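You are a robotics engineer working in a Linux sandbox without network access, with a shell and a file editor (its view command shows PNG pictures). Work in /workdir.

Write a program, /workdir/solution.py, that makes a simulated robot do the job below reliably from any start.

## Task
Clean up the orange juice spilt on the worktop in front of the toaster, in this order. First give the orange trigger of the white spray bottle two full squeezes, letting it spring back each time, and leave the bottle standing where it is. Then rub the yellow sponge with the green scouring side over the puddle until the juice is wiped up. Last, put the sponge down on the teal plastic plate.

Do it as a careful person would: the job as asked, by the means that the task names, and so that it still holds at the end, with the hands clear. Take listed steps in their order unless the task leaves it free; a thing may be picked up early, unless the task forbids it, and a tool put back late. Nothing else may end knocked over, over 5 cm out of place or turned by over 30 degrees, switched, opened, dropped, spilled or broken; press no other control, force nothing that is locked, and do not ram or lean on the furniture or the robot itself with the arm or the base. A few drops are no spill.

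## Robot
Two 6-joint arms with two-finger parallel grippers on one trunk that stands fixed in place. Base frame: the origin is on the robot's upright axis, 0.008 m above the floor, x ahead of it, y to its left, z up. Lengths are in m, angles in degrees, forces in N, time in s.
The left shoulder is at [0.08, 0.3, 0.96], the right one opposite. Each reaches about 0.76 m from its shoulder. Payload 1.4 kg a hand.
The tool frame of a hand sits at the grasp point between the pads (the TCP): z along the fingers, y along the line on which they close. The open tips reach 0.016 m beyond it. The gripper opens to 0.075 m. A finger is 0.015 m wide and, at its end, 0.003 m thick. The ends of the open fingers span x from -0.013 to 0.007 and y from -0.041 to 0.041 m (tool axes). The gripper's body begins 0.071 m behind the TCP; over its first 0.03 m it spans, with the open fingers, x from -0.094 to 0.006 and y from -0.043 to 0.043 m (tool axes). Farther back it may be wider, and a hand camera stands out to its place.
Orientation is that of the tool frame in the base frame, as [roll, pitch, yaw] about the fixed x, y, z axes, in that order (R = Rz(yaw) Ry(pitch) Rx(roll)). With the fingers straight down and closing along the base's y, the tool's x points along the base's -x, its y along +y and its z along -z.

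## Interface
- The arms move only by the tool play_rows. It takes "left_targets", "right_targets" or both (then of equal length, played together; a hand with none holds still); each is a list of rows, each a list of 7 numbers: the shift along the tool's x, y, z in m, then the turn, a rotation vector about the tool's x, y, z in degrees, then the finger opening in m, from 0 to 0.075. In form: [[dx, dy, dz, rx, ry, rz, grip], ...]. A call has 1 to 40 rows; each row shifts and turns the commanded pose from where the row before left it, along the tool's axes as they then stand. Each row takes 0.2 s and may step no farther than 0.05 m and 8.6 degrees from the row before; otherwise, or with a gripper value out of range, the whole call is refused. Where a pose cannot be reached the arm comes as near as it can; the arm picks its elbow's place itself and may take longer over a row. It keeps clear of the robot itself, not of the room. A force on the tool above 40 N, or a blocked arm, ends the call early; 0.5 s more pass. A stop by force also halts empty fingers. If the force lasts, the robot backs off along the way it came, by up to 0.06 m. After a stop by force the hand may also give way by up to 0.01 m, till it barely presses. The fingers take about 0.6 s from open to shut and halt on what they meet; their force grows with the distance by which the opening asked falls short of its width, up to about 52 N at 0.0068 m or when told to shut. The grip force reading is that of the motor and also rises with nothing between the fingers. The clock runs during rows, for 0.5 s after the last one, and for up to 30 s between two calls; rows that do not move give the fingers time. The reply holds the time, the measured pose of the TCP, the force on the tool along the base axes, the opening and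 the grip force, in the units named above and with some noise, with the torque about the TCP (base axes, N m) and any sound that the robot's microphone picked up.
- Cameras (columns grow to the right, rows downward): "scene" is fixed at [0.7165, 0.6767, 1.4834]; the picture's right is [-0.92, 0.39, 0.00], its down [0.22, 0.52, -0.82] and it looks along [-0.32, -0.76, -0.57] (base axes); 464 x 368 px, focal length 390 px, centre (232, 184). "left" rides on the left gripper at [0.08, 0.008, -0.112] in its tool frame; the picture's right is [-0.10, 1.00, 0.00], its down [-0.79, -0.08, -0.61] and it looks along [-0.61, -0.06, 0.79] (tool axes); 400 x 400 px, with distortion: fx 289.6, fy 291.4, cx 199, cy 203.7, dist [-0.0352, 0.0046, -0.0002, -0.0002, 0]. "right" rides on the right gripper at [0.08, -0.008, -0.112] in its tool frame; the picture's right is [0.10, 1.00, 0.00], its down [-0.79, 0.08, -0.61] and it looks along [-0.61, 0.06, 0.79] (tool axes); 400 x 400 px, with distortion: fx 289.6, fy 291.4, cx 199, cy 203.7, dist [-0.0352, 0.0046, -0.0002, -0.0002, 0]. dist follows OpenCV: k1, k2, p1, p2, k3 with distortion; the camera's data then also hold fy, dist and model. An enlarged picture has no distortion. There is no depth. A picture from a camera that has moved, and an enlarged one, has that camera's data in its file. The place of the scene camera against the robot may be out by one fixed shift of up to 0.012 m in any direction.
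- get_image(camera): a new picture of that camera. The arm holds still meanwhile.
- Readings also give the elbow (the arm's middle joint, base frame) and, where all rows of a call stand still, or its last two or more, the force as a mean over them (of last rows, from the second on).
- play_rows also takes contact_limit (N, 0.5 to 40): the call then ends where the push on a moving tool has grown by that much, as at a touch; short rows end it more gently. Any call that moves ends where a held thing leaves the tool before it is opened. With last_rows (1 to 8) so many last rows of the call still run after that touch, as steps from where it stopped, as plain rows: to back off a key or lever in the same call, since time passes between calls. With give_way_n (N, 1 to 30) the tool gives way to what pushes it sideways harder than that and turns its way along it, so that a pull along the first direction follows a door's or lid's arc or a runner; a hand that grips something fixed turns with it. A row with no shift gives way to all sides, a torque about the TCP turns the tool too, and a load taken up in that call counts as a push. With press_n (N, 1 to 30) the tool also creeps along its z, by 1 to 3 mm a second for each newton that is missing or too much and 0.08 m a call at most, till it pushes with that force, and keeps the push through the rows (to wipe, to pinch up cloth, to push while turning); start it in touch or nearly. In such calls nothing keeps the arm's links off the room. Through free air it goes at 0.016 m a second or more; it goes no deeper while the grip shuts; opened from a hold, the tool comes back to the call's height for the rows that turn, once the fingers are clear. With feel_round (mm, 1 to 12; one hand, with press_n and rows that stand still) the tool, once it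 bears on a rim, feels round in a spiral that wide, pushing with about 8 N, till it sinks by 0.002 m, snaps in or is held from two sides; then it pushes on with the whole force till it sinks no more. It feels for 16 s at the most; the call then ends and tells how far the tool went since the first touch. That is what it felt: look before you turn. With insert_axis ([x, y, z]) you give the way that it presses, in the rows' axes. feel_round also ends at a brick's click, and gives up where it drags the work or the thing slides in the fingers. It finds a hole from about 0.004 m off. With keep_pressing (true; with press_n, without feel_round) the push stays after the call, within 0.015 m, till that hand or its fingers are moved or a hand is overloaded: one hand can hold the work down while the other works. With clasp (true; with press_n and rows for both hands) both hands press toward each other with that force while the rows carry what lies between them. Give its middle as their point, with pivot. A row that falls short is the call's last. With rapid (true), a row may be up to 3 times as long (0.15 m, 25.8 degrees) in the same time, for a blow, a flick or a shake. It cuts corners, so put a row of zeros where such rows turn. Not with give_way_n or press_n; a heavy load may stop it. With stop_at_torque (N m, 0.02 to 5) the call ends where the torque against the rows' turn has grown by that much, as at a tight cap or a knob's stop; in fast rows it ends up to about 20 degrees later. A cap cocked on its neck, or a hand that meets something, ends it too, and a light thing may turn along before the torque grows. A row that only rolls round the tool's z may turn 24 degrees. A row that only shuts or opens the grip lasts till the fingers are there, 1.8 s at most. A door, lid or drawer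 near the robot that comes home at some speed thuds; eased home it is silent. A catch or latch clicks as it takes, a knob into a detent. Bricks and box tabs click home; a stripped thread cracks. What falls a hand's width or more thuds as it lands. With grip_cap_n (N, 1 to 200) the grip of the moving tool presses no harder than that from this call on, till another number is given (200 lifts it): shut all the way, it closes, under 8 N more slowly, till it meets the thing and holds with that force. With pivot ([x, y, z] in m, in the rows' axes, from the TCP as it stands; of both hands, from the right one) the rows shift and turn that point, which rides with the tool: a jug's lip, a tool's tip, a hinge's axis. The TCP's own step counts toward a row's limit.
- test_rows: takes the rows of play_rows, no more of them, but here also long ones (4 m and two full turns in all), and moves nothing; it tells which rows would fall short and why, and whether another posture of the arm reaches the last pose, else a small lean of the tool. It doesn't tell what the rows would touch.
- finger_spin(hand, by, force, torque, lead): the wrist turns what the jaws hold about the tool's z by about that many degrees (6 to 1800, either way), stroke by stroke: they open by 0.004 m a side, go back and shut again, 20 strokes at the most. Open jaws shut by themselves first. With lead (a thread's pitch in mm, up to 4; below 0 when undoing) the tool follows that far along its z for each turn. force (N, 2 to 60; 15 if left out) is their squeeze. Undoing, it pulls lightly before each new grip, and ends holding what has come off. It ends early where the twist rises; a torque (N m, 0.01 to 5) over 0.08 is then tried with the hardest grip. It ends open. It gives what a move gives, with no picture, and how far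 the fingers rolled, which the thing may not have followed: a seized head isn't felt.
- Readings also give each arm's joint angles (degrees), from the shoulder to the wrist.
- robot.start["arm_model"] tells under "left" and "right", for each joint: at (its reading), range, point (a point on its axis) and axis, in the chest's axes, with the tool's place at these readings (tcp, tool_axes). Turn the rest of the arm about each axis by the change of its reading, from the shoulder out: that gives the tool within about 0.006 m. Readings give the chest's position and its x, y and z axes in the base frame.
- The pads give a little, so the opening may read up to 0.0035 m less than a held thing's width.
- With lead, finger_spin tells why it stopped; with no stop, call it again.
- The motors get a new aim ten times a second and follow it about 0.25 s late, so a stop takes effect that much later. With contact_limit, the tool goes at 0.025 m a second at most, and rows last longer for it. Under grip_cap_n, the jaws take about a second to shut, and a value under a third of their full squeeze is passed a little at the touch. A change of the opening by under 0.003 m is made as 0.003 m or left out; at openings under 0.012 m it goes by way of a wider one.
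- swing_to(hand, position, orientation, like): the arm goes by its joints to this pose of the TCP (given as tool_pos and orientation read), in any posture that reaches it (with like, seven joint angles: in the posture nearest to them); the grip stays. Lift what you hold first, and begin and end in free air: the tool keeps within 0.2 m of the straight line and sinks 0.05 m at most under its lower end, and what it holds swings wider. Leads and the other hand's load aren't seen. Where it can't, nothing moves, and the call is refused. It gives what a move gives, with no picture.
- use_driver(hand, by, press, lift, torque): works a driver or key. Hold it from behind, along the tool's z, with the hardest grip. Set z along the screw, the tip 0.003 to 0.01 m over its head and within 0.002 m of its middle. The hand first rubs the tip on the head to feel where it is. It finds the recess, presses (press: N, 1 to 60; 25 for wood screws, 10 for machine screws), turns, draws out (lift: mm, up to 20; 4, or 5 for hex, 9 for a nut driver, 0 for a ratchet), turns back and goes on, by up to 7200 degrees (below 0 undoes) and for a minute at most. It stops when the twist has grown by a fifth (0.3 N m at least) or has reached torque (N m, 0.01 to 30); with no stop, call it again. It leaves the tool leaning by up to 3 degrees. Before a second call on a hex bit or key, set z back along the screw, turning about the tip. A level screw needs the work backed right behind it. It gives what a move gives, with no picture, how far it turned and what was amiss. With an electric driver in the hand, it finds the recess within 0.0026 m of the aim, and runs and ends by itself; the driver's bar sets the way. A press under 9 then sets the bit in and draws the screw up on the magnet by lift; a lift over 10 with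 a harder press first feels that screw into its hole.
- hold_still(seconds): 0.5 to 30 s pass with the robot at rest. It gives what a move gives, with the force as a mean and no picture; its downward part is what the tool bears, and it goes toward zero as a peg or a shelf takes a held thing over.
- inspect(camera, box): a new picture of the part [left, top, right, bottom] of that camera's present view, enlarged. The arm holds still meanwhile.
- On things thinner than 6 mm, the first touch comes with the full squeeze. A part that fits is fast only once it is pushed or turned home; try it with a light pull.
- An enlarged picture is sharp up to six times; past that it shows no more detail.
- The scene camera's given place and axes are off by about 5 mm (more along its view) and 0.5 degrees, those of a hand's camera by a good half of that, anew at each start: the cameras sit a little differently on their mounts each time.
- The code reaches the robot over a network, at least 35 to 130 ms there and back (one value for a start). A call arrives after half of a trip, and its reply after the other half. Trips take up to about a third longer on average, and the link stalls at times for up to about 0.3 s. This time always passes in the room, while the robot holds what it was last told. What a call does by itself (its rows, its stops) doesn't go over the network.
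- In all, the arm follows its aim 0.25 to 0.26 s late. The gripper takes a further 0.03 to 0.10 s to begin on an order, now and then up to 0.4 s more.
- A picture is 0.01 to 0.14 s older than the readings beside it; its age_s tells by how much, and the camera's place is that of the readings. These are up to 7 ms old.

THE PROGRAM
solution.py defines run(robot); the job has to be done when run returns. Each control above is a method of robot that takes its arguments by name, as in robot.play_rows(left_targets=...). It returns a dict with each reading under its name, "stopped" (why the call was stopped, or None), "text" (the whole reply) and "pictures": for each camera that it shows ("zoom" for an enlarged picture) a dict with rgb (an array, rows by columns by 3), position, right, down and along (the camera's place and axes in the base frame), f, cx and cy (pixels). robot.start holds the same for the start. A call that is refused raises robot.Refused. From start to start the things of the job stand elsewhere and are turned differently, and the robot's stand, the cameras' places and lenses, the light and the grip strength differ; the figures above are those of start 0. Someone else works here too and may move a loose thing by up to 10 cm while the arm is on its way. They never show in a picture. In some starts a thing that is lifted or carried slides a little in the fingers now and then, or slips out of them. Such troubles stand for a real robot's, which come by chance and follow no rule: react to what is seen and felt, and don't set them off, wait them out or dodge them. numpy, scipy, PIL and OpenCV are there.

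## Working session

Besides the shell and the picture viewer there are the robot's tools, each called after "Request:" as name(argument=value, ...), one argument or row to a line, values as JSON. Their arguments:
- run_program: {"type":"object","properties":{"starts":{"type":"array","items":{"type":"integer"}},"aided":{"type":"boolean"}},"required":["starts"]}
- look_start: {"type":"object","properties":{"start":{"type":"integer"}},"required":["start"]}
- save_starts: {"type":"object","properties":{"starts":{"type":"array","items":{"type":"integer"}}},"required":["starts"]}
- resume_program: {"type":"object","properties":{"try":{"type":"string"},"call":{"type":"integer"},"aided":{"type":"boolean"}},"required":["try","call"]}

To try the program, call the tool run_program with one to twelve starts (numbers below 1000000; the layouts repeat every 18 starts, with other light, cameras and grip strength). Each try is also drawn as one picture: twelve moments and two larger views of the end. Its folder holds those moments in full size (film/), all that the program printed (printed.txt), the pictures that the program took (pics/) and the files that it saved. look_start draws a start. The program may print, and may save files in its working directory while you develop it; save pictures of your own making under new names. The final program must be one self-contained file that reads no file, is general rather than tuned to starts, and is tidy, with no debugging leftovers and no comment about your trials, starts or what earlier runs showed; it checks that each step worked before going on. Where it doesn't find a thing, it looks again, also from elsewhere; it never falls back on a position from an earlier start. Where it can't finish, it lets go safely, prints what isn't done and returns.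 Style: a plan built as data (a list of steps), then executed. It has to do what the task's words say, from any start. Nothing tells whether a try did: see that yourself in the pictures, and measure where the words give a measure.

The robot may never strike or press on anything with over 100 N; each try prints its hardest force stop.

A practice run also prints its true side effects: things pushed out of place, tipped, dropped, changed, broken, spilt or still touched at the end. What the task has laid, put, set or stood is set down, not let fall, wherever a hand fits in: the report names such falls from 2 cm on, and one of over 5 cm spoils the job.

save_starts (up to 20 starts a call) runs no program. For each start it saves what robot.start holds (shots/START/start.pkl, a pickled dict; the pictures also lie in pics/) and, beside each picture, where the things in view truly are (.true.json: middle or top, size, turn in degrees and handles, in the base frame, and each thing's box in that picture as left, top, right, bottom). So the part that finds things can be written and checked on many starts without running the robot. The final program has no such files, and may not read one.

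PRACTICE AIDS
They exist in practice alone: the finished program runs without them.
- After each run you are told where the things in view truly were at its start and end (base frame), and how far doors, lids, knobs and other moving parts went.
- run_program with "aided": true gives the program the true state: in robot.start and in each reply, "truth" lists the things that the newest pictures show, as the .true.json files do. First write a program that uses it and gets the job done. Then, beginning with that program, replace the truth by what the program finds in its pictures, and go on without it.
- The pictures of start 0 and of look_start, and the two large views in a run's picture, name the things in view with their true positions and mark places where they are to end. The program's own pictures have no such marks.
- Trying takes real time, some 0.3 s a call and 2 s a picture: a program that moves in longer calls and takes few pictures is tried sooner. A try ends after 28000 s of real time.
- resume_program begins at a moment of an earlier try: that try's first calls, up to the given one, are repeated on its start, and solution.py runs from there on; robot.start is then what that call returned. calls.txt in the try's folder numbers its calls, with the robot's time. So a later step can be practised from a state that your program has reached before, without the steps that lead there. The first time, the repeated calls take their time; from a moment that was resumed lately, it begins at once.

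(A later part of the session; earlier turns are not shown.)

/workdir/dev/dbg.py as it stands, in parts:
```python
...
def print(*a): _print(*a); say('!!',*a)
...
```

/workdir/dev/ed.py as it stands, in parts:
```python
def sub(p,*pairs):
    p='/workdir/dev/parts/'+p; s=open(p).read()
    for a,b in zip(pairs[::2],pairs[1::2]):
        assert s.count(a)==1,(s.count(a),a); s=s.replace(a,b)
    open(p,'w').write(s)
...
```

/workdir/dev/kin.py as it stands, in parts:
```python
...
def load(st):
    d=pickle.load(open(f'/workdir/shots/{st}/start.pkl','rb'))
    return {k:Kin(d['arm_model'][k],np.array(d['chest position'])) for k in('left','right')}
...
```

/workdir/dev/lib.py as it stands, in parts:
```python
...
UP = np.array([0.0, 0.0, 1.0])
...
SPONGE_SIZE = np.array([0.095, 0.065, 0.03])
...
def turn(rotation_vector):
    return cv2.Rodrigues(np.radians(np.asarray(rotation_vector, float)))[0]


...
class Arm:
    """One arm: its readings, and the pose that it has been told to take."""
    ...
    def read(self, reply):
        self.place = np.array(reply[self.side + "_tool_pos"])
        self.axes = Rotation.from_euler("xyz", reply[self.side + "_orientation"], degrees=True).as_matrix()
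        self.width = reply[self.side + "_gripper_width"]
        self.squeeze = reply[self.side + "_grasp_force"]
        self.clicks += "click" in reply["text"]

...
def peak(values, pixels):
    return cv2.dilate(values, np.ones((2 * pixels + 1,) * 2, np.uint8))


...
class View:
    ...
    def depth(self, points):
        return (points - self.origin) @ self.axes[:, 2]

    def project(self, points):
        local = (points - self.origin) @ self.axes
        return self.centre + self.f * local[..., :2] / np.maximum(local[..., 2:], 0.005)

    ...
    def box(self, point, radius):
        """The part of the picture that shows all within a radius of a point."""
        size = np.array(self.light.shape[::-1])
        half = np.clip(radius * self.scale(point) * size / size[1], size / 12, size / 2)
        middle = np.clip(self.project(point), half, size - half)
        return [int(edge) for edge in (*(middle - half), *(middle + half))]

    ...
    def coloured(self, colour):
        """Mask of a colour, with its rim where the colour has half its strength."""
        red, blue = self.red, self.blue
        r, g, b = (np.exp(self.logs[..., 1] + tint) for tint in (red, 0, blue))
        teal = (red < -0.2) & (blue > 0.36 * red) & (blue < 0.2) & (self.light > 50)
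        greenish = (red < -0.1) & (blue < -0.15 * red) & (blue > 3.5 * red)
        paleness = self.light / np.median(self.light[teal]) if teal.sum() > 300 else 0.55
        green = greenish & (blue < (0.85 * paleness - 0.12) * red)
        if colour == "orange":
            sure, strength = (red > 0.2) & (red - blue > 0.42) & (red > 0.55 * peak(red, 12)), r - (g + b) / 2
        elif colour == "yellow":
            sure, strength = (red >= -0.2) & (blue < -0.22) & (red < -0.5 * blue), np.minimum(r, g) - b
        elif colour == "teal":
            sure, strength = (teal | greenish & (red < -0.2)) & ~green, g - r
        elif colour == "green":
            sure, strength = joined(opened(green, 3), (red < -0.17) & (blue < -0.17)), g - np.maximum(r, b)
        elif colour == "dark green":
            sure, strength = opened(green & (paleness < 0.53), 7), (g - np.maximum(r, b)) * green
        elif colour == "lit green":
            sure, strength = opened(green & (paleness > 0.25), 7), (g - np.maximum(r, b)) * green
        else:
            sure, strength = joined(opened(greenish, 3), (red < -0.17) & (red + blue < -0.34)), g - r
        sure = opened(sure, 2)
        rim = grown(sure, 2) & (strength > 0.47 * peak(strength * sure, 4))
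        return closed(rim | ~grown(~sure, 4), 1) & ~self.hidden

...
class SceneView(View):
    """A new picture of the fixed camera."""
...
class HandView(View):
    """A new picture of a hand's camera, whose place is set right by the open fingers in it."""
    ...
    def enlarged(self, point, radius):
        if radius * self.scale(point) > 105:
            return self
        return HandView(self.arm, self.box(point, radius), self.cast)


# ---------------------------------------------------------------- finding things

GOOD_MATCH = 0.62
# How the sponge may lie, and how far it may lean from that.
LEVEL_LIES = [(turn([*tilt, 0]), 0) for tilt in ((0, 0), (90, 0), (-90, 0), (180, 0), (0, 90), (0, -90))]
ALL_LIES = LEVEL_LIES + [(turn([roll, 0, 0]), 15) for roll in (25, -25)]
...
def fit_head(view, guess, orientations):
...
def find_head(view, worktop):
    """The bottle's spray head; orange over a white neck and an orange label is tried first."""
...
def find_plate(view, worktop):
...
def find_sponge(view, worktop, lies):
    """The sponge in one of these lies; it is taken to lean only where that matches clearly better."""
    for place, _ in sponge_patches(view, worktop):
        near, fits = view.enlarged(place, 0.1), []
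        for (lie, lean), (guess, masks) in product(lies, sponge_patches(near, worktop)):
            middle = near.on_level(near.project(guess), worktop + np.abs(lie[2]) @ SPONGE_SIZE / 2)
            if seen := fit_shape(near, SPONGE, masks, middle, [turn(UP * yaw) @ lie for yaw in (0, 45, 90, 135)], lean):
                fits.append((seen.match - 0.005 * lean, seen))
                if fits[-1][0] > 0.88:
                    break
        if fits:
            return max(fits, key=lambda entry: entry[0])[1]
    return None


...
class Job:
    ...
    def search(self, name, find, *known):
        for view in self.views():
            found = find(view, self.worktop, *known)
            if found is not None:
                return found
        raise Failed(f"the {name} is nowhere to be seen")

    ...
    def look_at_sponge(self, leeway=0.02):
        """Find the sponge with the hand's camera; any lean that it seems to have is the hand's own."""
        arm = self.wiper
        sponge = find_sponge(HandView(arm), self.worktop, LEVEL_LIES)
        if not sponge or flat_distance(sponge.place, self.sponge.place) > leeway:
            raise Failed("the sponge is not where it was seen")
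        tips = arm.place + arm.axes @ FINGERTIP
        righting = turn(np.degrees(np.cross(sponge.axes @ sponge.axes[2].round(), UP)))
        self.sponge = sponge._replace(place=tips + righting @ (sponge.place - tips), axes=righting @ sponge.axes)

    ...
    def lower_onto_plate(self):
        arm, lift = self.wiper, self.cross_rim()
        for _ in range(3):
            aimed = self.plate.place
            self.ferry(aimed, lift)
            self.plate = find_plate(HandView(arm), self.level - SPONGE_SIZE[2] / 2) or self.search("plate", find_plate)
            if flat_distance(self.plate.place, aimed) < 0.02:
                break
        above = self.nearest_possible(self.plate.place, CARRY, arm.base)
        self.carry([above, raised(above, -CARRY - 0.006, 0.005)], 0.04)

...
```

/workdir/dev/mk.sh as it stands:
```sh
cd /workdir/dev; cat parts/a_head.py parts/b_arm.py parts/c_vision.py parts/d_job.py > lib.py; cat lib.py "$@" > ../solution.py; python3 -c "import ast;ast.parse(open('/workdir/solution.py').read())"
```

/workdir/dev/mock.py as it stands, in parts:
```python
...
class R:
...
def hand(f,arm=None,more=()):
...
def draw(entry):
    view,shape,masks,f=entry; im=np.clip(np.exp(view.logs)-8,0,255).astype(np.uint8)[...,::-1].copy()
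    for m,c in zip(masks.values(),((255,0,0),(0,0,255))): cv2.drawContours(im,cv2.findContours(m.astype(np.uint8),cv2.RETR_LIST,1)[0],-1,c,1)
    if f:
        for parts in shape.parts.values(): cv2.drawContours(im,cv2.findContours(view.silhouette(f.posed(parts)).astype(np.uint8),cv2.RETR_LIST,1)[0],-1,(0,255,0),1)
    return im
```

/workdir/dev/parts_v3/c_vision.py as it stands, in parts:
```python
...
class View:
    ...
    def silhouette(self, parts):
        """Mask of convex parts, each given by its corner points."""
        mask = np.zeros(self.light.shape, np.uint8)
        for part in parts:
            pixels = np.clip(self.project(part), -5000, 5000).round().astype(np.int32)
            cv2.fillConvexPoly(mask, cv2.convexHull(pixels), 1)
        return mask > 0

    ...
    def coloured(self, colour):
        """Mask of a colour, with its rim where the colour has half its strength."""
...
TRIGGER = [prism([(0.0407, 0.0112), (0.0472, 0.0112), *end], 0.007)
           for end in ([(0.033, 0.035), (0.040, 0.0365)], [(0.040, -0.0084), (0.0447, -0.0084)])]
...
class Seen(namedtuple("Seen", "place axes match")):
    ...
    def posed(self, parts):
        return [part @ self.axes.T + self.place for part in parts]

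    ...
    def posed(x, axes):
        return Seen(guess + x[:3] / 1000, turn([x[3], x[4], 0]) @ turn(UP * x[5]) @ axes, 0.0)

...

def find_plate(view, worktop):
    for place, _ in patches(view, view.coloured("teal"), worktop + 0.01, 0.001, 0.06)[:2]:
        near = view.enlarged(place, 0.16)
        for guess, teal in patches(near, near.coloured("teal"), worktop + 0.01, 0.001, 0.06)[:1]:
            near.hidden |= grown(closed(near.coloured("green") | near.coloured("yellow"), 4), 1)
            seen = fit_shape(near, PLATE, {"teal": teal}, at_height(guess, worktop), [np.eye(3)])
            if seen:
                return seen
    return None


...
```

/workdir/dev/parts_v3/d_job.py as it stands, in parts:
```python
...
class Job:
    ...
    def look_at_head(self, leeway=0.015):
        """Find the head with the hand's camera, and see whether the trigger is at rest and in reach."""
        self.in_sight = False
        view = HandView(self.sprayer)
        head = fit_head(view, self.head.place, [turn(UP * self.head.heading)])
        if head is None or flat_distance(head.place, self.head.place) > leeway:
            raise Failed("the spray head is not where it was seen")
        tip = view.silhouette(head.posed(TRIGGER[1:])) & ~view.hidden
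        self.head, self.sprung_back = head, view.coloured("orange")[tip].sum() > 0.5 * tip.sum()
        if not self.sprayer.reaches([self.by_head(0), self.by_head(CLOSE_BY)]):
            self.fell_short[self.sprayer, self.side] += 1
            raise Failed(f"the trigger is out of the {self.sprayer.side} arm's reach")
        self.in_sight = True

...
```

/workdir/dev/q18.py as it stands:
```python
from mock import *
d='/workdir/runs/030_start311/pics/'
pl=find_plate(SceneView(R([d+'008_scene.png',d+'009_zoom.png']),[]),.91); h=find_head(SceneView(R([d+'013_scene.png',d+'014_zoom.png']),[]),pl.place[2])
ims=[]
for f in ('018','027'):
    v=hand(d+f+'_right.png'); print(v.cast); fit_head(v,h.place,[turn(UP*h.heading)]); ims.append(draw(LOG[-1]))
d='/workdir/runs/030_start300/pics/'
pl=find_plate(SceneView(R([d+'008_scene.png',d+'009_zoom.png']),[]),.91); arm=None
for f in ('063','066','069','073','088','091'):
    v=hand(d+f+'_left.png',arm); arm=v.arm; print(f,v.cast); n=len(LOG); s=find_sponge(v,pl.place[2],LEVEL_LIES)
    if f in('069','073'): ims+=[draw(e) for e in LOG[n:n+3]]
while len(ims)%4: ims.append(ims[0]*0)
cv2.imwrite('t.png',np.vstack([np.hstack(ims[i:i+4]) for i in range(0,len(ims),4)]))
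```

View /workdir/dev/t.png

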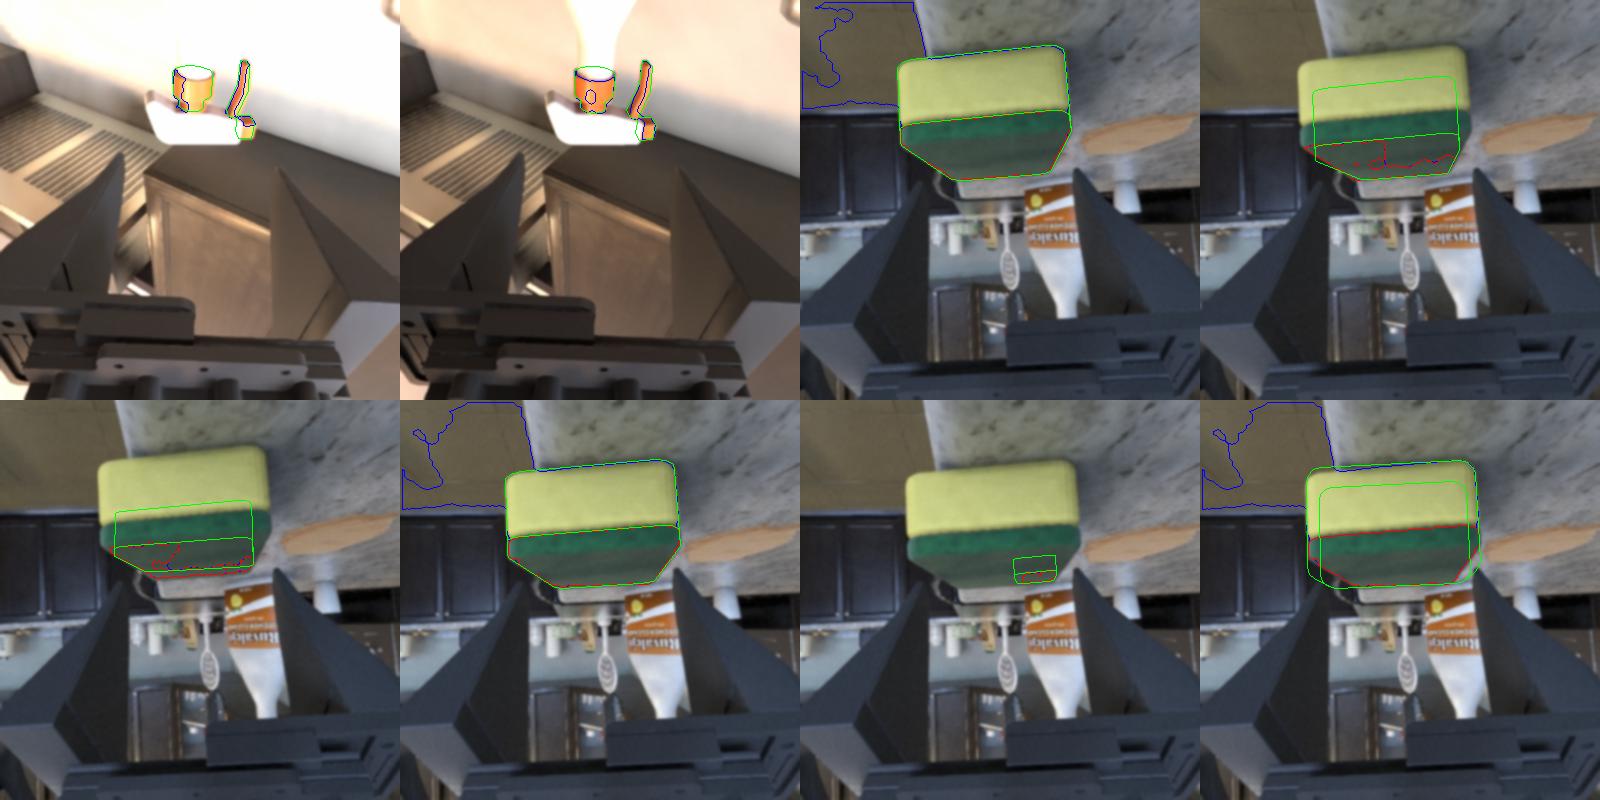

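```bash
cd /workdir/dev; cat > q19.py <<'EOF'
import re,glob,numpy as np
res={}
for run in sorted(glob.glob('/workdir/runs/0*/trace.txt')):
    if int(run[14:17])<15: continue
    cur=None
    for l in open(run):
        if l.startswith('#'): cur=l.split()[0]
        m=re.search(r'> fit (sponge|spray bottle|plate) (\w) .* m ([\d.]+)',l)
        if m: res.setdefault((m[1],m[2]),{}).setdefault((run[14:-10],cur),[]).append(float(m[3]))
for k,d in res.items():
    b=sorted((max(v),len(v),*kk) for kk,v in d.items()); print(k,len(b),np.percentile([x[0] for x in b],[5,25,50])); print('   ',b[:14])
EOF
python3 q19.py; ls ../runs/*/pics/*_left.png ../runs/*/pics/*_right.png | wc -l; ls *.py | tr '\n' ' '
```

```text
('plate', 'S') 536 [0.8775 0.99   0.99  ]
    [(0.73, 1, '027_start5', '#8'), (0.73, 1, '029_start5', '#8'), (0.74, 1, '018_start700107', '#119'), (0.74, 1, '027_start5', '#46'), (0.75, 1, '017_start25', '#50'), (0.75, 1, '027_start5', '#104'), (0.75, 1, '027_start5', '#6'), (0.76, 1, '029_start5', '#6'), (0.77, 1, '021_start46', '#49'), (0.78, 1, '018_start1101', '#6'), (0.81, 1, '018_start9109', '#83'), (0.82, 1, '018_start9109', '#47'), (0.82, 1, '021_start42', '#38'), (0.83, 1, '017_start19', '#6')]
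('spray bottle', 'S') 499 [0.15 0.26 0.93]
    [(0.08, 1, '019_start46', '#42'), (0.1, 1, '020_start46', '#32'), (0.1, 1, '021_start46', '#32'), (0.13, 1, '023_start205', '#330'), (0.14, 1, '023_start205', '#132'), (0.14, 1, '023_start205', '#183'), (0.14, 1, '023_start205', '#251'), (0.14, 1, '023_start205', '#280'), (0.14, 1, '023_start205', '#314'), (0.14, 1, '023_start205', '#341'), (0.14, 1, '023_start205', '#378'), (0.14, 1, '023_start205', '#400'), (0.14, 1, '023_start205', '#409'), (0.14, 1, '023_start205', '#420')]
('spray bottle', 'H') 415 [0.86 0.89 0.92]
    [(0.76, 1, '026_start24', '#15'), (0.79, 1, '029_start3', '#43'), (0.81, 1, '015_start11', '#26'), (0.81, 1, '017_start31', '#31'), (0.81, 1, '029_start3', '#34'), (0.81, 1, '029_start3', '#39'), (0.82, 1, '015_start11', '#35'), (0.82, 1, '026_start34', '#28'), (0.84, 1, '017_start24', '#16'), (0.84, 1, '017_start25', '#36'), (0.84, 1, '027_start1', '#27'), (0.84, 1, '029_start9', '#31'), (0.85, 1, '026_start33', '#29'), (0.85, 1, '027_start201', '#22')]
('sponge', 'S') 309 [0.44 0.58 0.93]
    [(0.18, 6, '015_start2', '#95'), (0.22, 6, '015_start2', '#98'), (0.44, 24, '019_start42', '#106'), (0.44, 24, '019_start42', '#107'), (0.44, 24, '019_start42', '#108'), (0.44, 24, '019_start42', '#112'), (0.44, 24, '019_start42', '#125'), (0.44, 24, '019_start42', '#126'), (0.44, 24, '019_start42', '#127'), (0.44, 24, '019_start42', '#128'), (0.44, 24, '019_start42', '#133'), (0.44, 24, '019_start42', '#145'), (0.44, 24, '019_start42', '#146'), (0.44, 24, '019_start42', '#147')]
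('sponge', 'H') 500 [0.6595 0.96   0.97  ]
    [(0.42, 18, '019_start43', '#148'), (0.46, 30, '019_start43', '#175'), (0.46, 36, '019_start43', '#149'), (0.48, 36, '019_start43', '#176'), (0.51, 36, '019_start43', '#150'), (0.55, 96, '018_start1101', '#69'), (0.56, 150, '019_start42', '#139'), (0.56, 150, '019_start42', '#158'), (0.56, 150, '019_start42', '#81'), (0.57, 150, '019_start42', '#100'), (0.57, 150, '019_start42', '#119'), (0.59, 12, '019_start43', '#108'), (0.6, 18, '019_start43', '#174'), (0.61, 12, '019_start43', '#64')]
('plate', 'H') 74 [0.97 0.99 0.99]
    [(0.81, 1, '015_start11', '#73'), (0.82, 1, '017_start27', '#90'), (0.92, 1, '015_start12', '#77'), (0.97, 1, '015_start17', '#72'), (0.97, 1, '017_start32', '#76'), (0.98, 1, '015_start26', '#77'), (0.98, 1, '017_start31', '#96'), (0.98, 1, '018_start50105', '#81'), (0.99, 1, '015_start2', '#87'), (0.99, 1, '015_start2', '#89'), (0.99, 1, '015_start3', '#84'), (0.99, 1, '016_start26', '#47'), (0.99, 1, '017_start22', '#77'), (0.99, 1, '017_start25', '#78')]
2156
col.py data.py dbg.py e0.py e1.py e2.py e3.py e4.py e5.py e6.py e7.py ed.py f2.py feas.py fing.py fing2.py fing3.py good_dbg_v1.py hfit.py inj.py inj2.py kin.py lag.py lib.py lib0.py mkinj.py mock.py mont.py only_spray.py q.py q10.py q11.py q12.py q13.py q14.py q15.py q16.py q17.py q18.py q19.py q2.py q3.py q4.py q5.py q6.py q7.py q8.py q9.py rect.py res.py rp.py sc.py st.py tb.py tile.py tr.py 
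```

```bash
cd /workdir/dev; cat > mkcorp.py <<'EOF'
import re,glob,pickle,numpy as np
v=lambda s:np.array([float(x) for x in s.replace(',',' ').split()])
H=[];Sp=[]
for run in sorted(glob.glob('/workdir/runs/0*/trace.txt')):
    if run[14:17] not in('015','017','018','021','026','027','029'): continue
    L=pickle.load(open(run.replace('trace.txt','log.pkl'),'rb')); wt=None; seen=set(); hs=[]
    for l in open(run):
        if l.startswith('#'): cur=int(l.split()[0][1:])
        m=re.search(r'> fit (sponge|spray bottle|plate) (\w) \[(.*?)\] yaw (\S+) .* m ([\d.]+)',l)
        if not m or cur in seen: continue
        seen.add(cur)
        if m[1]=='plate' and wt is None: wt=v(m[3])[2]
        if m[2]=='H' and L[cur][0]=='get_image':
            e=dict(name=f'{run[14:-10]}#{cur}',side=L[cur][1]['camera'],reply=L[cur][2],place=v(m[3]),yaw=float(m[4]),wt=wt)
            if m[1]=='sponge': Sp.append(e)
            if m[1]=='spray bottle': hs.append(e)
    H+=hs[:3:2]
pickle.dump((H,Sp),open('corp.pkl','wb')); print(len(H),len(Sp),H[0]['reply'].keys())
EOF
python3 mkcorp.py; cat > q20.py <<'EOF'
import sys
from mock import *
V[0]=0
H,Sp=pickle.load(open('corp.pkl','rb'))
class R2:
    start=S
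    def __init__(s,p): s.p=p
    def get_image(s,camera): return {'pictures':{camera:s.p}}
def view(e,gain=1):
    p=dict(e['reply']['pictures'][e['side']]); p['rgb']=np.clip(p['rgb']*float(gain),0,255).astype(np.uint8)
    a=Arm(R2(p),e['side']); a.read(e['reply']); a.width=min(a.width,0.0739); return HandView(a)
if __name__=='__main__':
  for gain in (0.6,1,1.4,1.9):
    ms=[];ds=[]
    for e in H:
        fit_head(view(e,gain),e['place']+[0.004,-0.004,0.003],[turn(UP*e['yaw'])]); f=LOG[-1][3]; LOG.clear()
        ms.append(f.match if f else 0)
        if gain==1: e['ref']=f.place
        if 'ref' in e and f and f.match>.62: ds.append(np.linalg.norm(f.place-e['ref'])*1e3)
    print(gain,'fail',sum(m<=.62 for m in ms),'of',len(ms),np.percentile(ms,[0,5,25,50]).round(2),ds and np.percentile(ds,[50,90,100]).round(1))
  d='/workdir/runs/030_start311/pics/'; V[0]=1
  for f in ('018','027'): fit_head(hand(d+f+'_right.png'),np.array([0.5107,-0.287,1.1158]),[turn(UP*44.6)])
EOF
time python3 q20.py; python3 -c "
import cv2; im=cv2.imread('/workdir/runs/030_start311/pics/018_right.png')[...,::-1]; print(im[88,172:218:3])"
```

```text
122 248 dict_keys(['stopped', 'text', 'taken', 'truth', 'pictures'])
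[[255 251 218]
 [245 134  68]
 [255 151  61]
 [255 178  82]
 [251 205 115]
 [255 255 179]
 [251 228 144]
 [255 224 137]
 [253 210 124]
 [255 210 128]
 [255 210 128]
 [254 201 105]
 [254 189  80]
 [250 176  79]
 [253 215 188]
 [213 207 204]]Traceback (most recent call last):
  File "/workdir/dev/q20.py", line 16, in <module>
    fit_head(view(e,gain),e['place']+[0.004,-0.004,0.003],[turn(UP*e['yaw'])]); f=LOG[-1][3]; LOG.clear()
             ~~~~^^^^^^^^
  File "/workdir/dev/q20.py", line 11, in view
    a=Arm(R2(p),e['side']); a.read(e['reply']); a.width=min(a.width,0.0739); return HandView(a)
                            ~~~~~~^^^^^^^^^^^^
  File "/workdir/dev/lib.py", line 167, in read
    self.place = np.array(reply[self.side + "_tool_pos"])
                          ~~~~~^^^^^^^^^^^^^^^^^^^^^^^^^
KeyError: 'left_tool_pos'

real	0m0.581s
user	0m0.625s
sys	0m0.121s
```

```bash
cd /workdir/dev; python3 - <<'EOF'
s=open('q20.py').read()
s=s.replace("""a.read(e['reply']); a.width=min(a.width,0.0739); return HandView(a)""","""p0=S['pictures'][e['side']]; ax=lambda p:np.column_stack([p['right'],p['down'],p['along']])
    u,_,vt=np.linalg.svd(ax(p)@ax(p0).T); M=u@vt; a.place,a.axes=np.array(p['position'])+M@(a.place-p0['position']),M@a.axes; a.width=0.0739; return HandView(a)""")
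open('q20.py','w').write(s)
EOF
time python3 q20.py
```

```text
0.6 fail 0 of 122 [0.78 0.88 0.9  0.91] []
1 fail 0 of 122 [0.76 0.87 0.9  0.91] [0. 0. 0.]
1.4 fail 5 of 122 [0.42 0.63 0.83 0.89] [0.8 2.6 7.6]
1.9 fail 52 of 122 [0.24 0.29 0.44 0.71] [1.3 3.7 4.6]
  fit (array([ 0.5492, -0.2993,  1.1195]), 51.1, array([0.  , 0.04, 1.  ]), np.float64(0.42))
  fit (array([ 0.5432, -0.2941,  1.1163]), 46.9, array([-0.03,  0.05,  1.  ]), np.float64(0.8))
real	1m18.750s
user	1m17.371s
sys	0m1.390s
```

```bash
cd /workdir/dev; cat > e1.py <<'EOF'
from ed import *
sub('c_vision.py', '''            sure, strength = (red > 0.2) & (red - blue > 0.42) & (red > 0.55 * peak(red, 12)), r - (g + b) / 2
''','''            reddish, overexposed = red > np.maximum(0.2, 0.55 * peak(red, 12)), self.logs[..., 0] > np.log(253)
            sure, strength = (red - blue > 0.42) & (reddish | overexposed), r - (g + b) / 2
''')
EOF
python3 e1.py; cat parts/a_head.py parts/b_arm.py parts/c_vision.py parts/d_job.py > lib.py; python3 q20.py
```

```text
0.6 fail 0 of 122 [0.78 0.88 0.9  0.91] []
1 fail 0 of 122 [0.86 0.88 0.9  0.91] [0. 0. 0.]
1.4 fail 0 of 122 [0.81 0.86 0.9  0.92] [1.4 4.2 7.6]
1.9 fail 1 of 122 [0.55 0.75 0.85 0.89] [ 3.2  8.4 17.8]
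  fit (array([ 0.5389, -0.2914,  1.1141]), 45.0, array([-0.04,  0.04,  1.  ]), np.float64(0.92))
  fit (array([ 0.541 , -0.2925,  1.1153]), 46.2, array([-0.03,  0.04,  1.  ]), np.float64(0.91))
```

```bash
cd /workdir/dev; cat > q21.py <<'EOF'
# scene regression for the head: replay the survey of every recent run
from mock import *
import re,os
V[0]=0
class R3(R):
    def inspect(s,camera,box):
        s.boxes.append(box)
        if len(s.boxes)>1: raise KeyError
        return R.inspect(s,camera,box)
out=[]
for d in sorted(glob.glob('/workdir/runs/0*_start*')):
    if d[14:17] not in('015','017','018','021','022','026','027','029','030'): continue
    fs=sorted(glob.glob(d+'/pics/*.png')); z=[i for i,f in enumerate(fs) if 'zoom' in f]
    pl=find_plate(SceneView(R(fs[z[1]-1:z[1]+1]),[]),.91)
    r=R3(fs[z[2]-1:z[2]+1]); r.boxes=[]; v=SceneView(r,[])
    try: h=find_head(v,pl.place[2] if pl else .91)
    except KeyError: print(d,'second guess'); continue
    b=r.boxes[0]; p=v.project(h.place+UP*.025); off=np.abs(p-[(b[0]+b[2])/2,(b[1]+b[3])/2]).max()/(b[3]-b[1])
    out.append((round(h.match,2),round(off,2),d[14:]))
print(len(out),sorted(out)[:5],sorted(out,key=lambda x:-x[1])[:5])
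EOF
python3 q21.py | sed 's/np.float64//g' &
cat > q22.py <<'EOF'
from q20 import *
import time
out={}
for e in Sp:
    t=time.process_time()
    try: s=find_sponge(view(e),e['wt'],LEVEL_LIES)
    except AttributeError: s='zoom'
    LOG.clear(); out[e['name']]=(s if s in(None,'zoom') else (round(s.match,2),s.place),round(time.process_time()-t,1)) if not isinstance(s,Seen) else ((round(s.match,2),s.place),round(time.process_time()-t,1))
pickle.dump(out,open(sys.argv[1],'wb'))
for k,(s,t) in out.items():
    if s is None or s!='zoom' and s[0]<.9: print(k,s,t)
print(sum(s=='zoom' for s,t in out.values()),len(out))
EOF
python3 q22.py base.pkl | sed 's/np.float64//g'; wait
```

```text
017_start22#56 ((0.83), array([0.4684, 0.028 , 0.9218])) 6.5
017_start27#47 ((0.89), array([0.6788, 0.0553, 0.9267])) 0.3
017_start31#73 ((0.86), array([0.4357, 0.0258, 0.9411])) 5.9
021_start40#25 ((0.89), array([0.4753, 0.0292, 0.9309])) 0.2
021_start42#20 ((0.8), array([0.5598, 0.0118, 0.94  ])) 6.7
021_start42#42 ((0.86), array([0.571 , 0.0055, 0.9399])) 7.9
0 248
/workdir/runs/021_start44 second guess
/workdir/runs/027_start44 second guess
94 [((0.75), (0.03), '015_start17'), ((0.75), (0.03), '026_start17'), ((0.93), (0.01), '022_start203'), ((0.93), (0.03), '018_start1101'), ((0.93), (0.04), '030_start307')] [((0.94), (0.13), '017_start32'), ((0.95), (0.11), '018_start700107'), ((0.95), (0.1), '017_start24'), ((0.94), (0.1), '022_start209'), ((0.95), (0.1), '026_start24')]
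```

```bash
cd /workdir/dev; sed -n '14,19p' ../runs/027_start44/trace.txt | cut -c1-130; cat > q23.py <<'EOF'
from q20 import *
ims=[]
for e in Sp:
    if e['name'] in ('017_start22#56','017_start27#47','017_start31#73','021_start40#25','021_start42#20','021_start42#42'):
        s=find_sponge(view(e),e['wt'],LEVEL_LIES[:1]); ims.append(draw(max(LOG,key=lambda x:x[3].match if x[3] else 0))); LOG.clear()
cv2.imwrite('t.png',np.vstack([np.hstack(ims[i:i+3]) for i in range(0,len(ims),3)]))
EOF
python3 q23.py
```

```text
#10 inspect scene [165, 163, 243, 225]
   > fit spray bottle S [0.2038 0.4379 1.1191] yaw -166.2 up [0.01 0.   1.  ] m 0.3  1.1s | [0.599, 0.132, 1.041] -91.0 0
#11 inspect scene [178, 86, 256, 147]
   > fit spray bottle S [0.5932 0.1483 1.1196] yaw 93.3 up [ 0. -0.  1.] m 0.19  1.1s | [0.599, 0.132, 1.041] -91.0 0
#12 inspect scene [163, 121, 241, 182]
   > fit spray bottle None
```

View /workdir/dev/t.png

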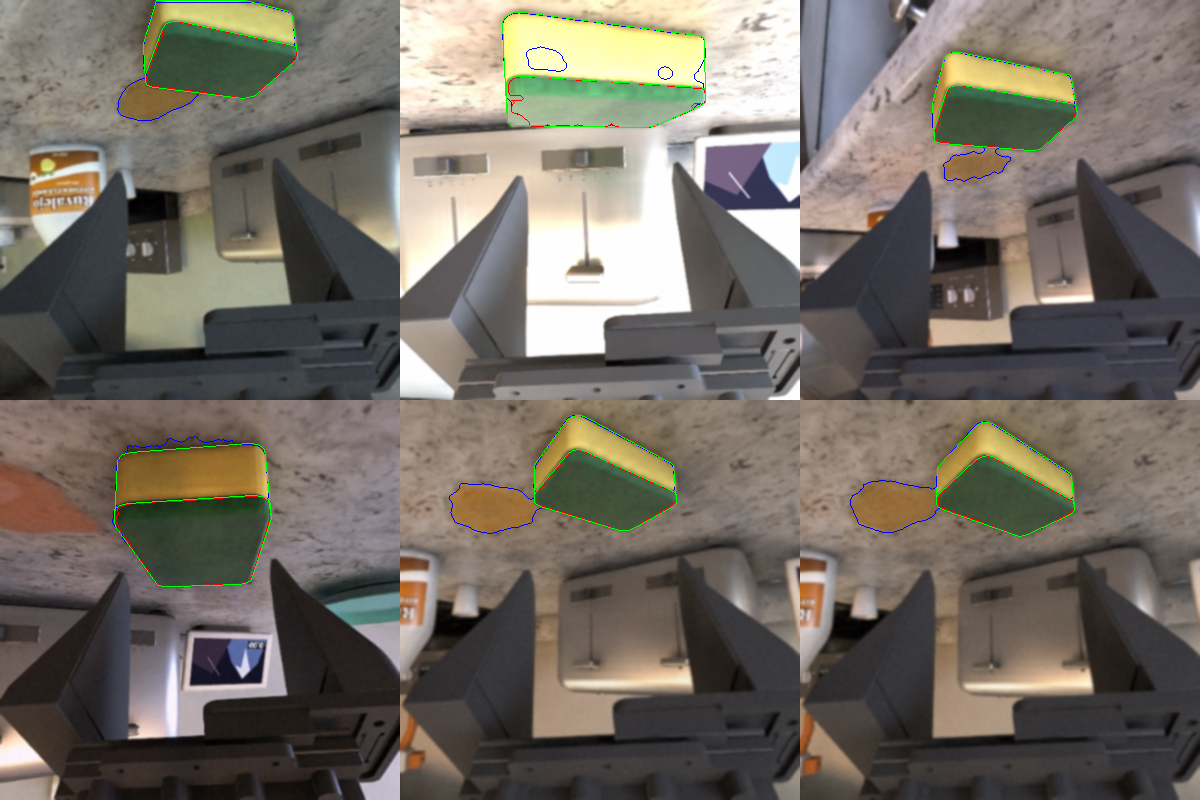

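```bash
cd /workdir/dev; sed -n '19,60p' ../runs/027_start44/trace.txt | cut -c1-130; cat > e1.py <<'EOF'
from ed import *
sub('c_vision.py', '''    """The sponge in one of these lies; it is taken to lean only where that matches clearly better."""
''','''    """The sponge in one of these lies; it is taken to lean only where that matches clearly better.

    A scrap of its green can pass for a sponge far away, so nearer fits count for more.
    """
''','''            return max(fits, key=lambda entry: entry[0])[1]
''','''            return max(fits, key=lambda entry: entry[0] - near.depth(entry[1].place))[1]
''','''        return HandView(self.arm, self.box(point, radius), self.cast)

''','''        return HandView(self.arm, self.box(point, radius), self.cast)


def find_by_hand(arm, find, *known):
    """Find a thing with a hand's camera; if need be in a second picture, as the exposure varies."""
    return find(HandView(arm), *known) or find(HandView(arm), *known)

''')
sub('d_job.py','''find_sponge(HandView(arm), self.worktop, LEVEL_LIES)''','''find_by_hand(arm, find_sponge, self.worktop, LEVEL_LIES)''',
'''            self.plate = find_plate(HandView(arm), self.level - SPONGE_SIZE[2] / 2) or self.search("plate", find_plate)
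''','''            self.plate = (find_by_hand(arm, find_plate, self.level - SPONGE_SIZE[2] / 2)
                          or self.search("plate", find_plate))
''')
EOF
python3 e1.py; cat parts/a_head.py parts/b_arm.py parts/c_vision.py parts/d_job.py > lib.py
cat > q24.py <<'EOF'
from q20 import *
B=pickle.load(open('base.pkl','rb')); g=float(sys.argv[1]); ds=[]
for e in Sp[::int(sys.argv[2])]:
    try: s=find_sponge(view(e,g),e['wt'],LEVEL_LIES)
    except AttributeError: s=None
    LOG.clear(); d=s and round(np.linalg.norm(s.place-B[e['name']][0][1])*1e3,1)
    if s is None or d>4: print(g,e['name'],s and round(s.match,2),d)
    else: ds.append(d)
print(g,len(ds),np.percentile(ds,[50,90,100]))
EOF
python3 q24.py 1 1 & python3 q24.py 1.5 3; wait
```

```text
   > fit spray bottle None
#13 inspect scene [178, 48, 255, 109]
   > fit spray bottle None
#14 t=14.1 l n=5 [0.2939, 0.2167, 1.0998] F [0.1, 1.8, 1.6] w 0.0751 0.0 q [19, -31, 0, 108, 58, 90, 0]   
#15 get_image scene
#16 inspect scene [183, 89, 260, 151]
   > fit spray bottle S [0.5872 0.1378 1.1071] yaw 89.0 up [ 0.   -0.01  1.  ] m 0.93  1.4s | [0.599, 0.132, 1.041] -91.0 0
#17 get_image scene
== bring a hand to the spray head
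#18 get_image scene
#19 inspect scene [183, 89, 260, 151]
   > fit spray bottle S [0.5872 0.1378 1.1071] yaw 89.0 up [ 0.   -0.01  1.  ] m 0.93  1.5s | [0.599, 0.132, 1.041] -91.0 0
#20 t=23.2 l n=27 [0.4789, 0.1647, 1.1049] F [-0.7, 0.9, 1.0] w 0.0751 0.0 q [26, -10, 0, 138, -46, 111, -3]   
#21 get_image left
   > fit spray bottle H [0.6026 0.1262 1.1145] yaw 88.1 up [-0.02  0.05  1.  ] m 0.92 pad [ 34.4 117.1  -4.1] 0.2s | [0.599, 0.132
#22 t=26.0 l n=8 [0.5597, 0.1434, 1.1084] F [-4.2, 1.5, -0.8] w 0.0751 0.1 q [24, 9, 0, 121, -51, 112, -1]   
#23 get_image left
   > fit spray bottle H [0.6036 0.1303 1.1154] yaw 86.7 up [-0.04  0.04  1.  ] m 0.92 pad [10.9 36.9 -3.6] 0.1s | [0.599, 0.132, 1
#24 t=27.3 l n=1 [0.562, 0.1474, 1.1074] F [0.9, -0.8, 2.2] w 0.0751 0.1 q [23, 9, 0, 122, -52, 109, -1]   
#25 get_image left
   > fit spray bottle H [0.6032 0.1305 1.1151] yaw 86.6 up [-0.04  0.04  1.  ] m 0.93 pad [14.7 34.5 -4.3] 0.1s | [0.599, 0.132, 1
== put the fingers round the trigger
#26 t=29.2 l n=4 [0.5957, 0.1464, 1.105] F [-5.0, 1.2, -1.6] w 0.0751 0.1 q [21, 16, 0, 114, -49, 108, -1]   
#27 t=30.0 l n=1 [0.5971, 0.1467, 1.1083] F [-2.5, 0.3, -1.9] w 0.0751 0.0 q [21, 16, 0, 113, -49, 108, -1]   
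#28 get_image left
   > fit spray bottle H [0.603  0.1317 1.1154] yaw 87.1 up [-0.05  0.05  1.  ] m 0.89 pad [15.  -0.9 -5. ] 0.2s | [0.599, 0.132, 1
== give the trigger its first squeeze
#29 t=32.8 l n=4 [0.5971, 0.1433, 1.1076] F [-3.6, 0.3, 0.1] w 0.0517 32.3 q [21, 16, 0, 113, -49, 108, 0] {'grip_cap_n': 38}  ['h
   TRIG 20.0 [0.599, 0.133, 1.041] -91.0 0
#30 t=34.4 l n=4 [0.5975, 0.1454, 1.1077] F [-3.1, 0.4, 0.5] w 0.0748 0.1 q [21, 16, 0, 113, -49, 108, 0]   
   TRIG -0.0 [0.599, 0.133, 1.041] -91.0 0
== let the trigger spring back
#31 t=35.1 l n=1 [0.5964, 0.1465, 1.1086] F [1.5, -0.1, 1.8] w 0.0748 0.0 q [22, 16, 0, 113, -51, 109, -1]   
#32 get_image left
   > fit spray bottle H [0.6019 0.131  1.1159] yaw 86.0 up [-0.06  0.05  1.  ] m 0.86 pad [15.5 -1.  -5.1] 0.2s | [0.599, 0.133, 1
== give the trigger its second squeeze
#33 t=38.0 l n=4 [0.5959, 0.145, 1.1079] F [0.6, -0.7, 0.9] w 0.052 32.3 q [22, 16, 0, 113, -51, 108, 0] {'grip_cap_n': 38}  ['hea
   TRIG 20.0 [0.598, 0.135, 1.041] -91.0 0
#34 t=39.5 l n=4 [0.5959, 0.1465, 1.1084] F [0.1, 0.2, 1.2] w 0.0748 0.0 q [22, 16, 0, 113, -51, 109, -1]   
   TRIG -0.0 [0.598, 0.135, 1.041] -91.0 0
== let the trigger spring back
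#35 t=40.3 l n=1 [0.5959, 0.1477, 1.1058] F [2.7, -2.8, 1.9] w 0.0748 0.1 q [21, 16, 0, 114, -52, 107, -1]   
1.5 017_start27#45 0.67 20.6
1.5 017_start27#55 0.72 21.6
1.5 017_start27#75 0.87 20.1
1.5 80 [0.2  0.44 2.6 ]
1.0 248 [0. 0. 0.]
```

```bash
cd /workdir/dev; cat > e1.py <<'EOF'
from ed import *
sub('c_vision.py', '''def find_plate(view, worktop):
''','''def find_trigger(view, last):
    """The spray head near where it was last seen, and whether its trigger is at rest."""
    head = fit_head(view, last.place, [turn(UP * last.heading)])
    if head is None:
        return None
    tip = view.silhouette(head.posed(TRIGGER[1:])) & ~view.hidden
    return head, view.coloured("orange")[tip].sum() > 0.5 * tip.sum()


def find_plate(view, worktop):
''')
sub('d_job.py','''        view = HandView(self.sprayer)
        head = fit_head(view, self.head.place, [turn(UP * self.head.heading)])
''','''        head, at_rest = find_by_hand(self.sprayer, find_trigger, self.head) or (None, False)
''','''        tip = view.silhouette(head.posed(TRIGGER[1:])) & ~view.hidden
        self.head, self.sprung_back = head, view.coloured("orange")[tip].sum() > 0.5 * tip.sum()
''','''        self.head, self.sprung_back = head, at_rest
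''')
EOF
python3 e1.py; sh mk.sh && awk 'length>120' ../solution.py; diff -r parts_v3 parts; python3 q18.py >/dev/null && echo ok; md5sum ../solution.py
```

```text
diff -r parts_v3/c_vision.py parts/c_vision.py
109c109,110
<             sure, strength = (red > 0.2) & (red - blue > 0.42) & (red > 0.55 * peak(red, 12)), r - (g + b) / 2
---
>             reddish, overexposed = red > np.maximum(0.2, 0.55 * peak(red, 12)), self.logs[..., 0] > np.log(253)
>             sure, strength = (red - blue > 0.42) & (reddish | overexposed), r - (g + b) / 2
319a321,325
> def find_by_hand(arm, find, *known):
>     """Find a thing with a hand's camera; if need be in a second picture, as the exposure varies."""
>     return find(HandView(arm), *known) or find(HandView(arm), *known)
> 
> 
369a376,384
> def find_trigger(view, last):
>     """The spray head near where it was last seen, and whether its trigger is at rest."""
>     head = fit_head(view, last.place, [turn(UP * last.heading)])
>     if head is None:
>         return None
>     tip = view.silhouette(head.posed(TRIGGER[1:])) & ~view.hidden
>     return head, view.coloured("orange")[tip].sum() > 0.5 * tip.sum()
> 
> 
397c412,415
<     """The sponge in one of these lies; it is taken to lean only where that matches clearly better."""
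---
>     """The sponge in one of these lies; it is taken to lean only where that matches clearly better.
> 
>     A scrap of its green can pass for a sponge far away, so nearer fits count for more.
>     """
407c425
<             return max(fits, key=lambda entry: entry[0])[1]
---
>             return max(fits, key=lambda entry: entry[0] - near.depth(entry[1].place))[1]
diff -r parts_v3/d_job.py parts/d_job.py
210,211c210
<         view = HandView(self.sprayer)
<         head = fit_head(view, self.head.place, [turn(UP * self.head.heading)])
---
>         head, at_rest = find_by_hand(self.sprayer, find_trigger, self.head) or (None, False)
214,215c213
<         tip = view.silhouette(head.posed(TRIGGER[1:])) & ~view.hidden
<         self.head, self.sprung_back = head, view.coloured("orange")[tip].sum() > 0.5 * tip.sum()
---
>         self.head, self.sprung_back = head, at_rest
338c336
<         sponge = find_sponge(HandView(arm), self.worktop, LEVEL_LIES)
---
>         sponge = find_by_hand(arm, find_sponge, self.worktop, LEVEL_LIES)
508c506,507
<             self.plate = find_plate(HandView(arm), self.level - SPONGE_SIZE[2] / 2) or self.search("plate", find_plate)
---
>             self.plate = (find_by_hand(arm, find_plate, self.level - SPONGE_SIZE[2] / 2)
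>                           or self.search("plate", find_plate))
ok
e80ea048f53d64be905f4606cd4a5c93  ../solution.py
```

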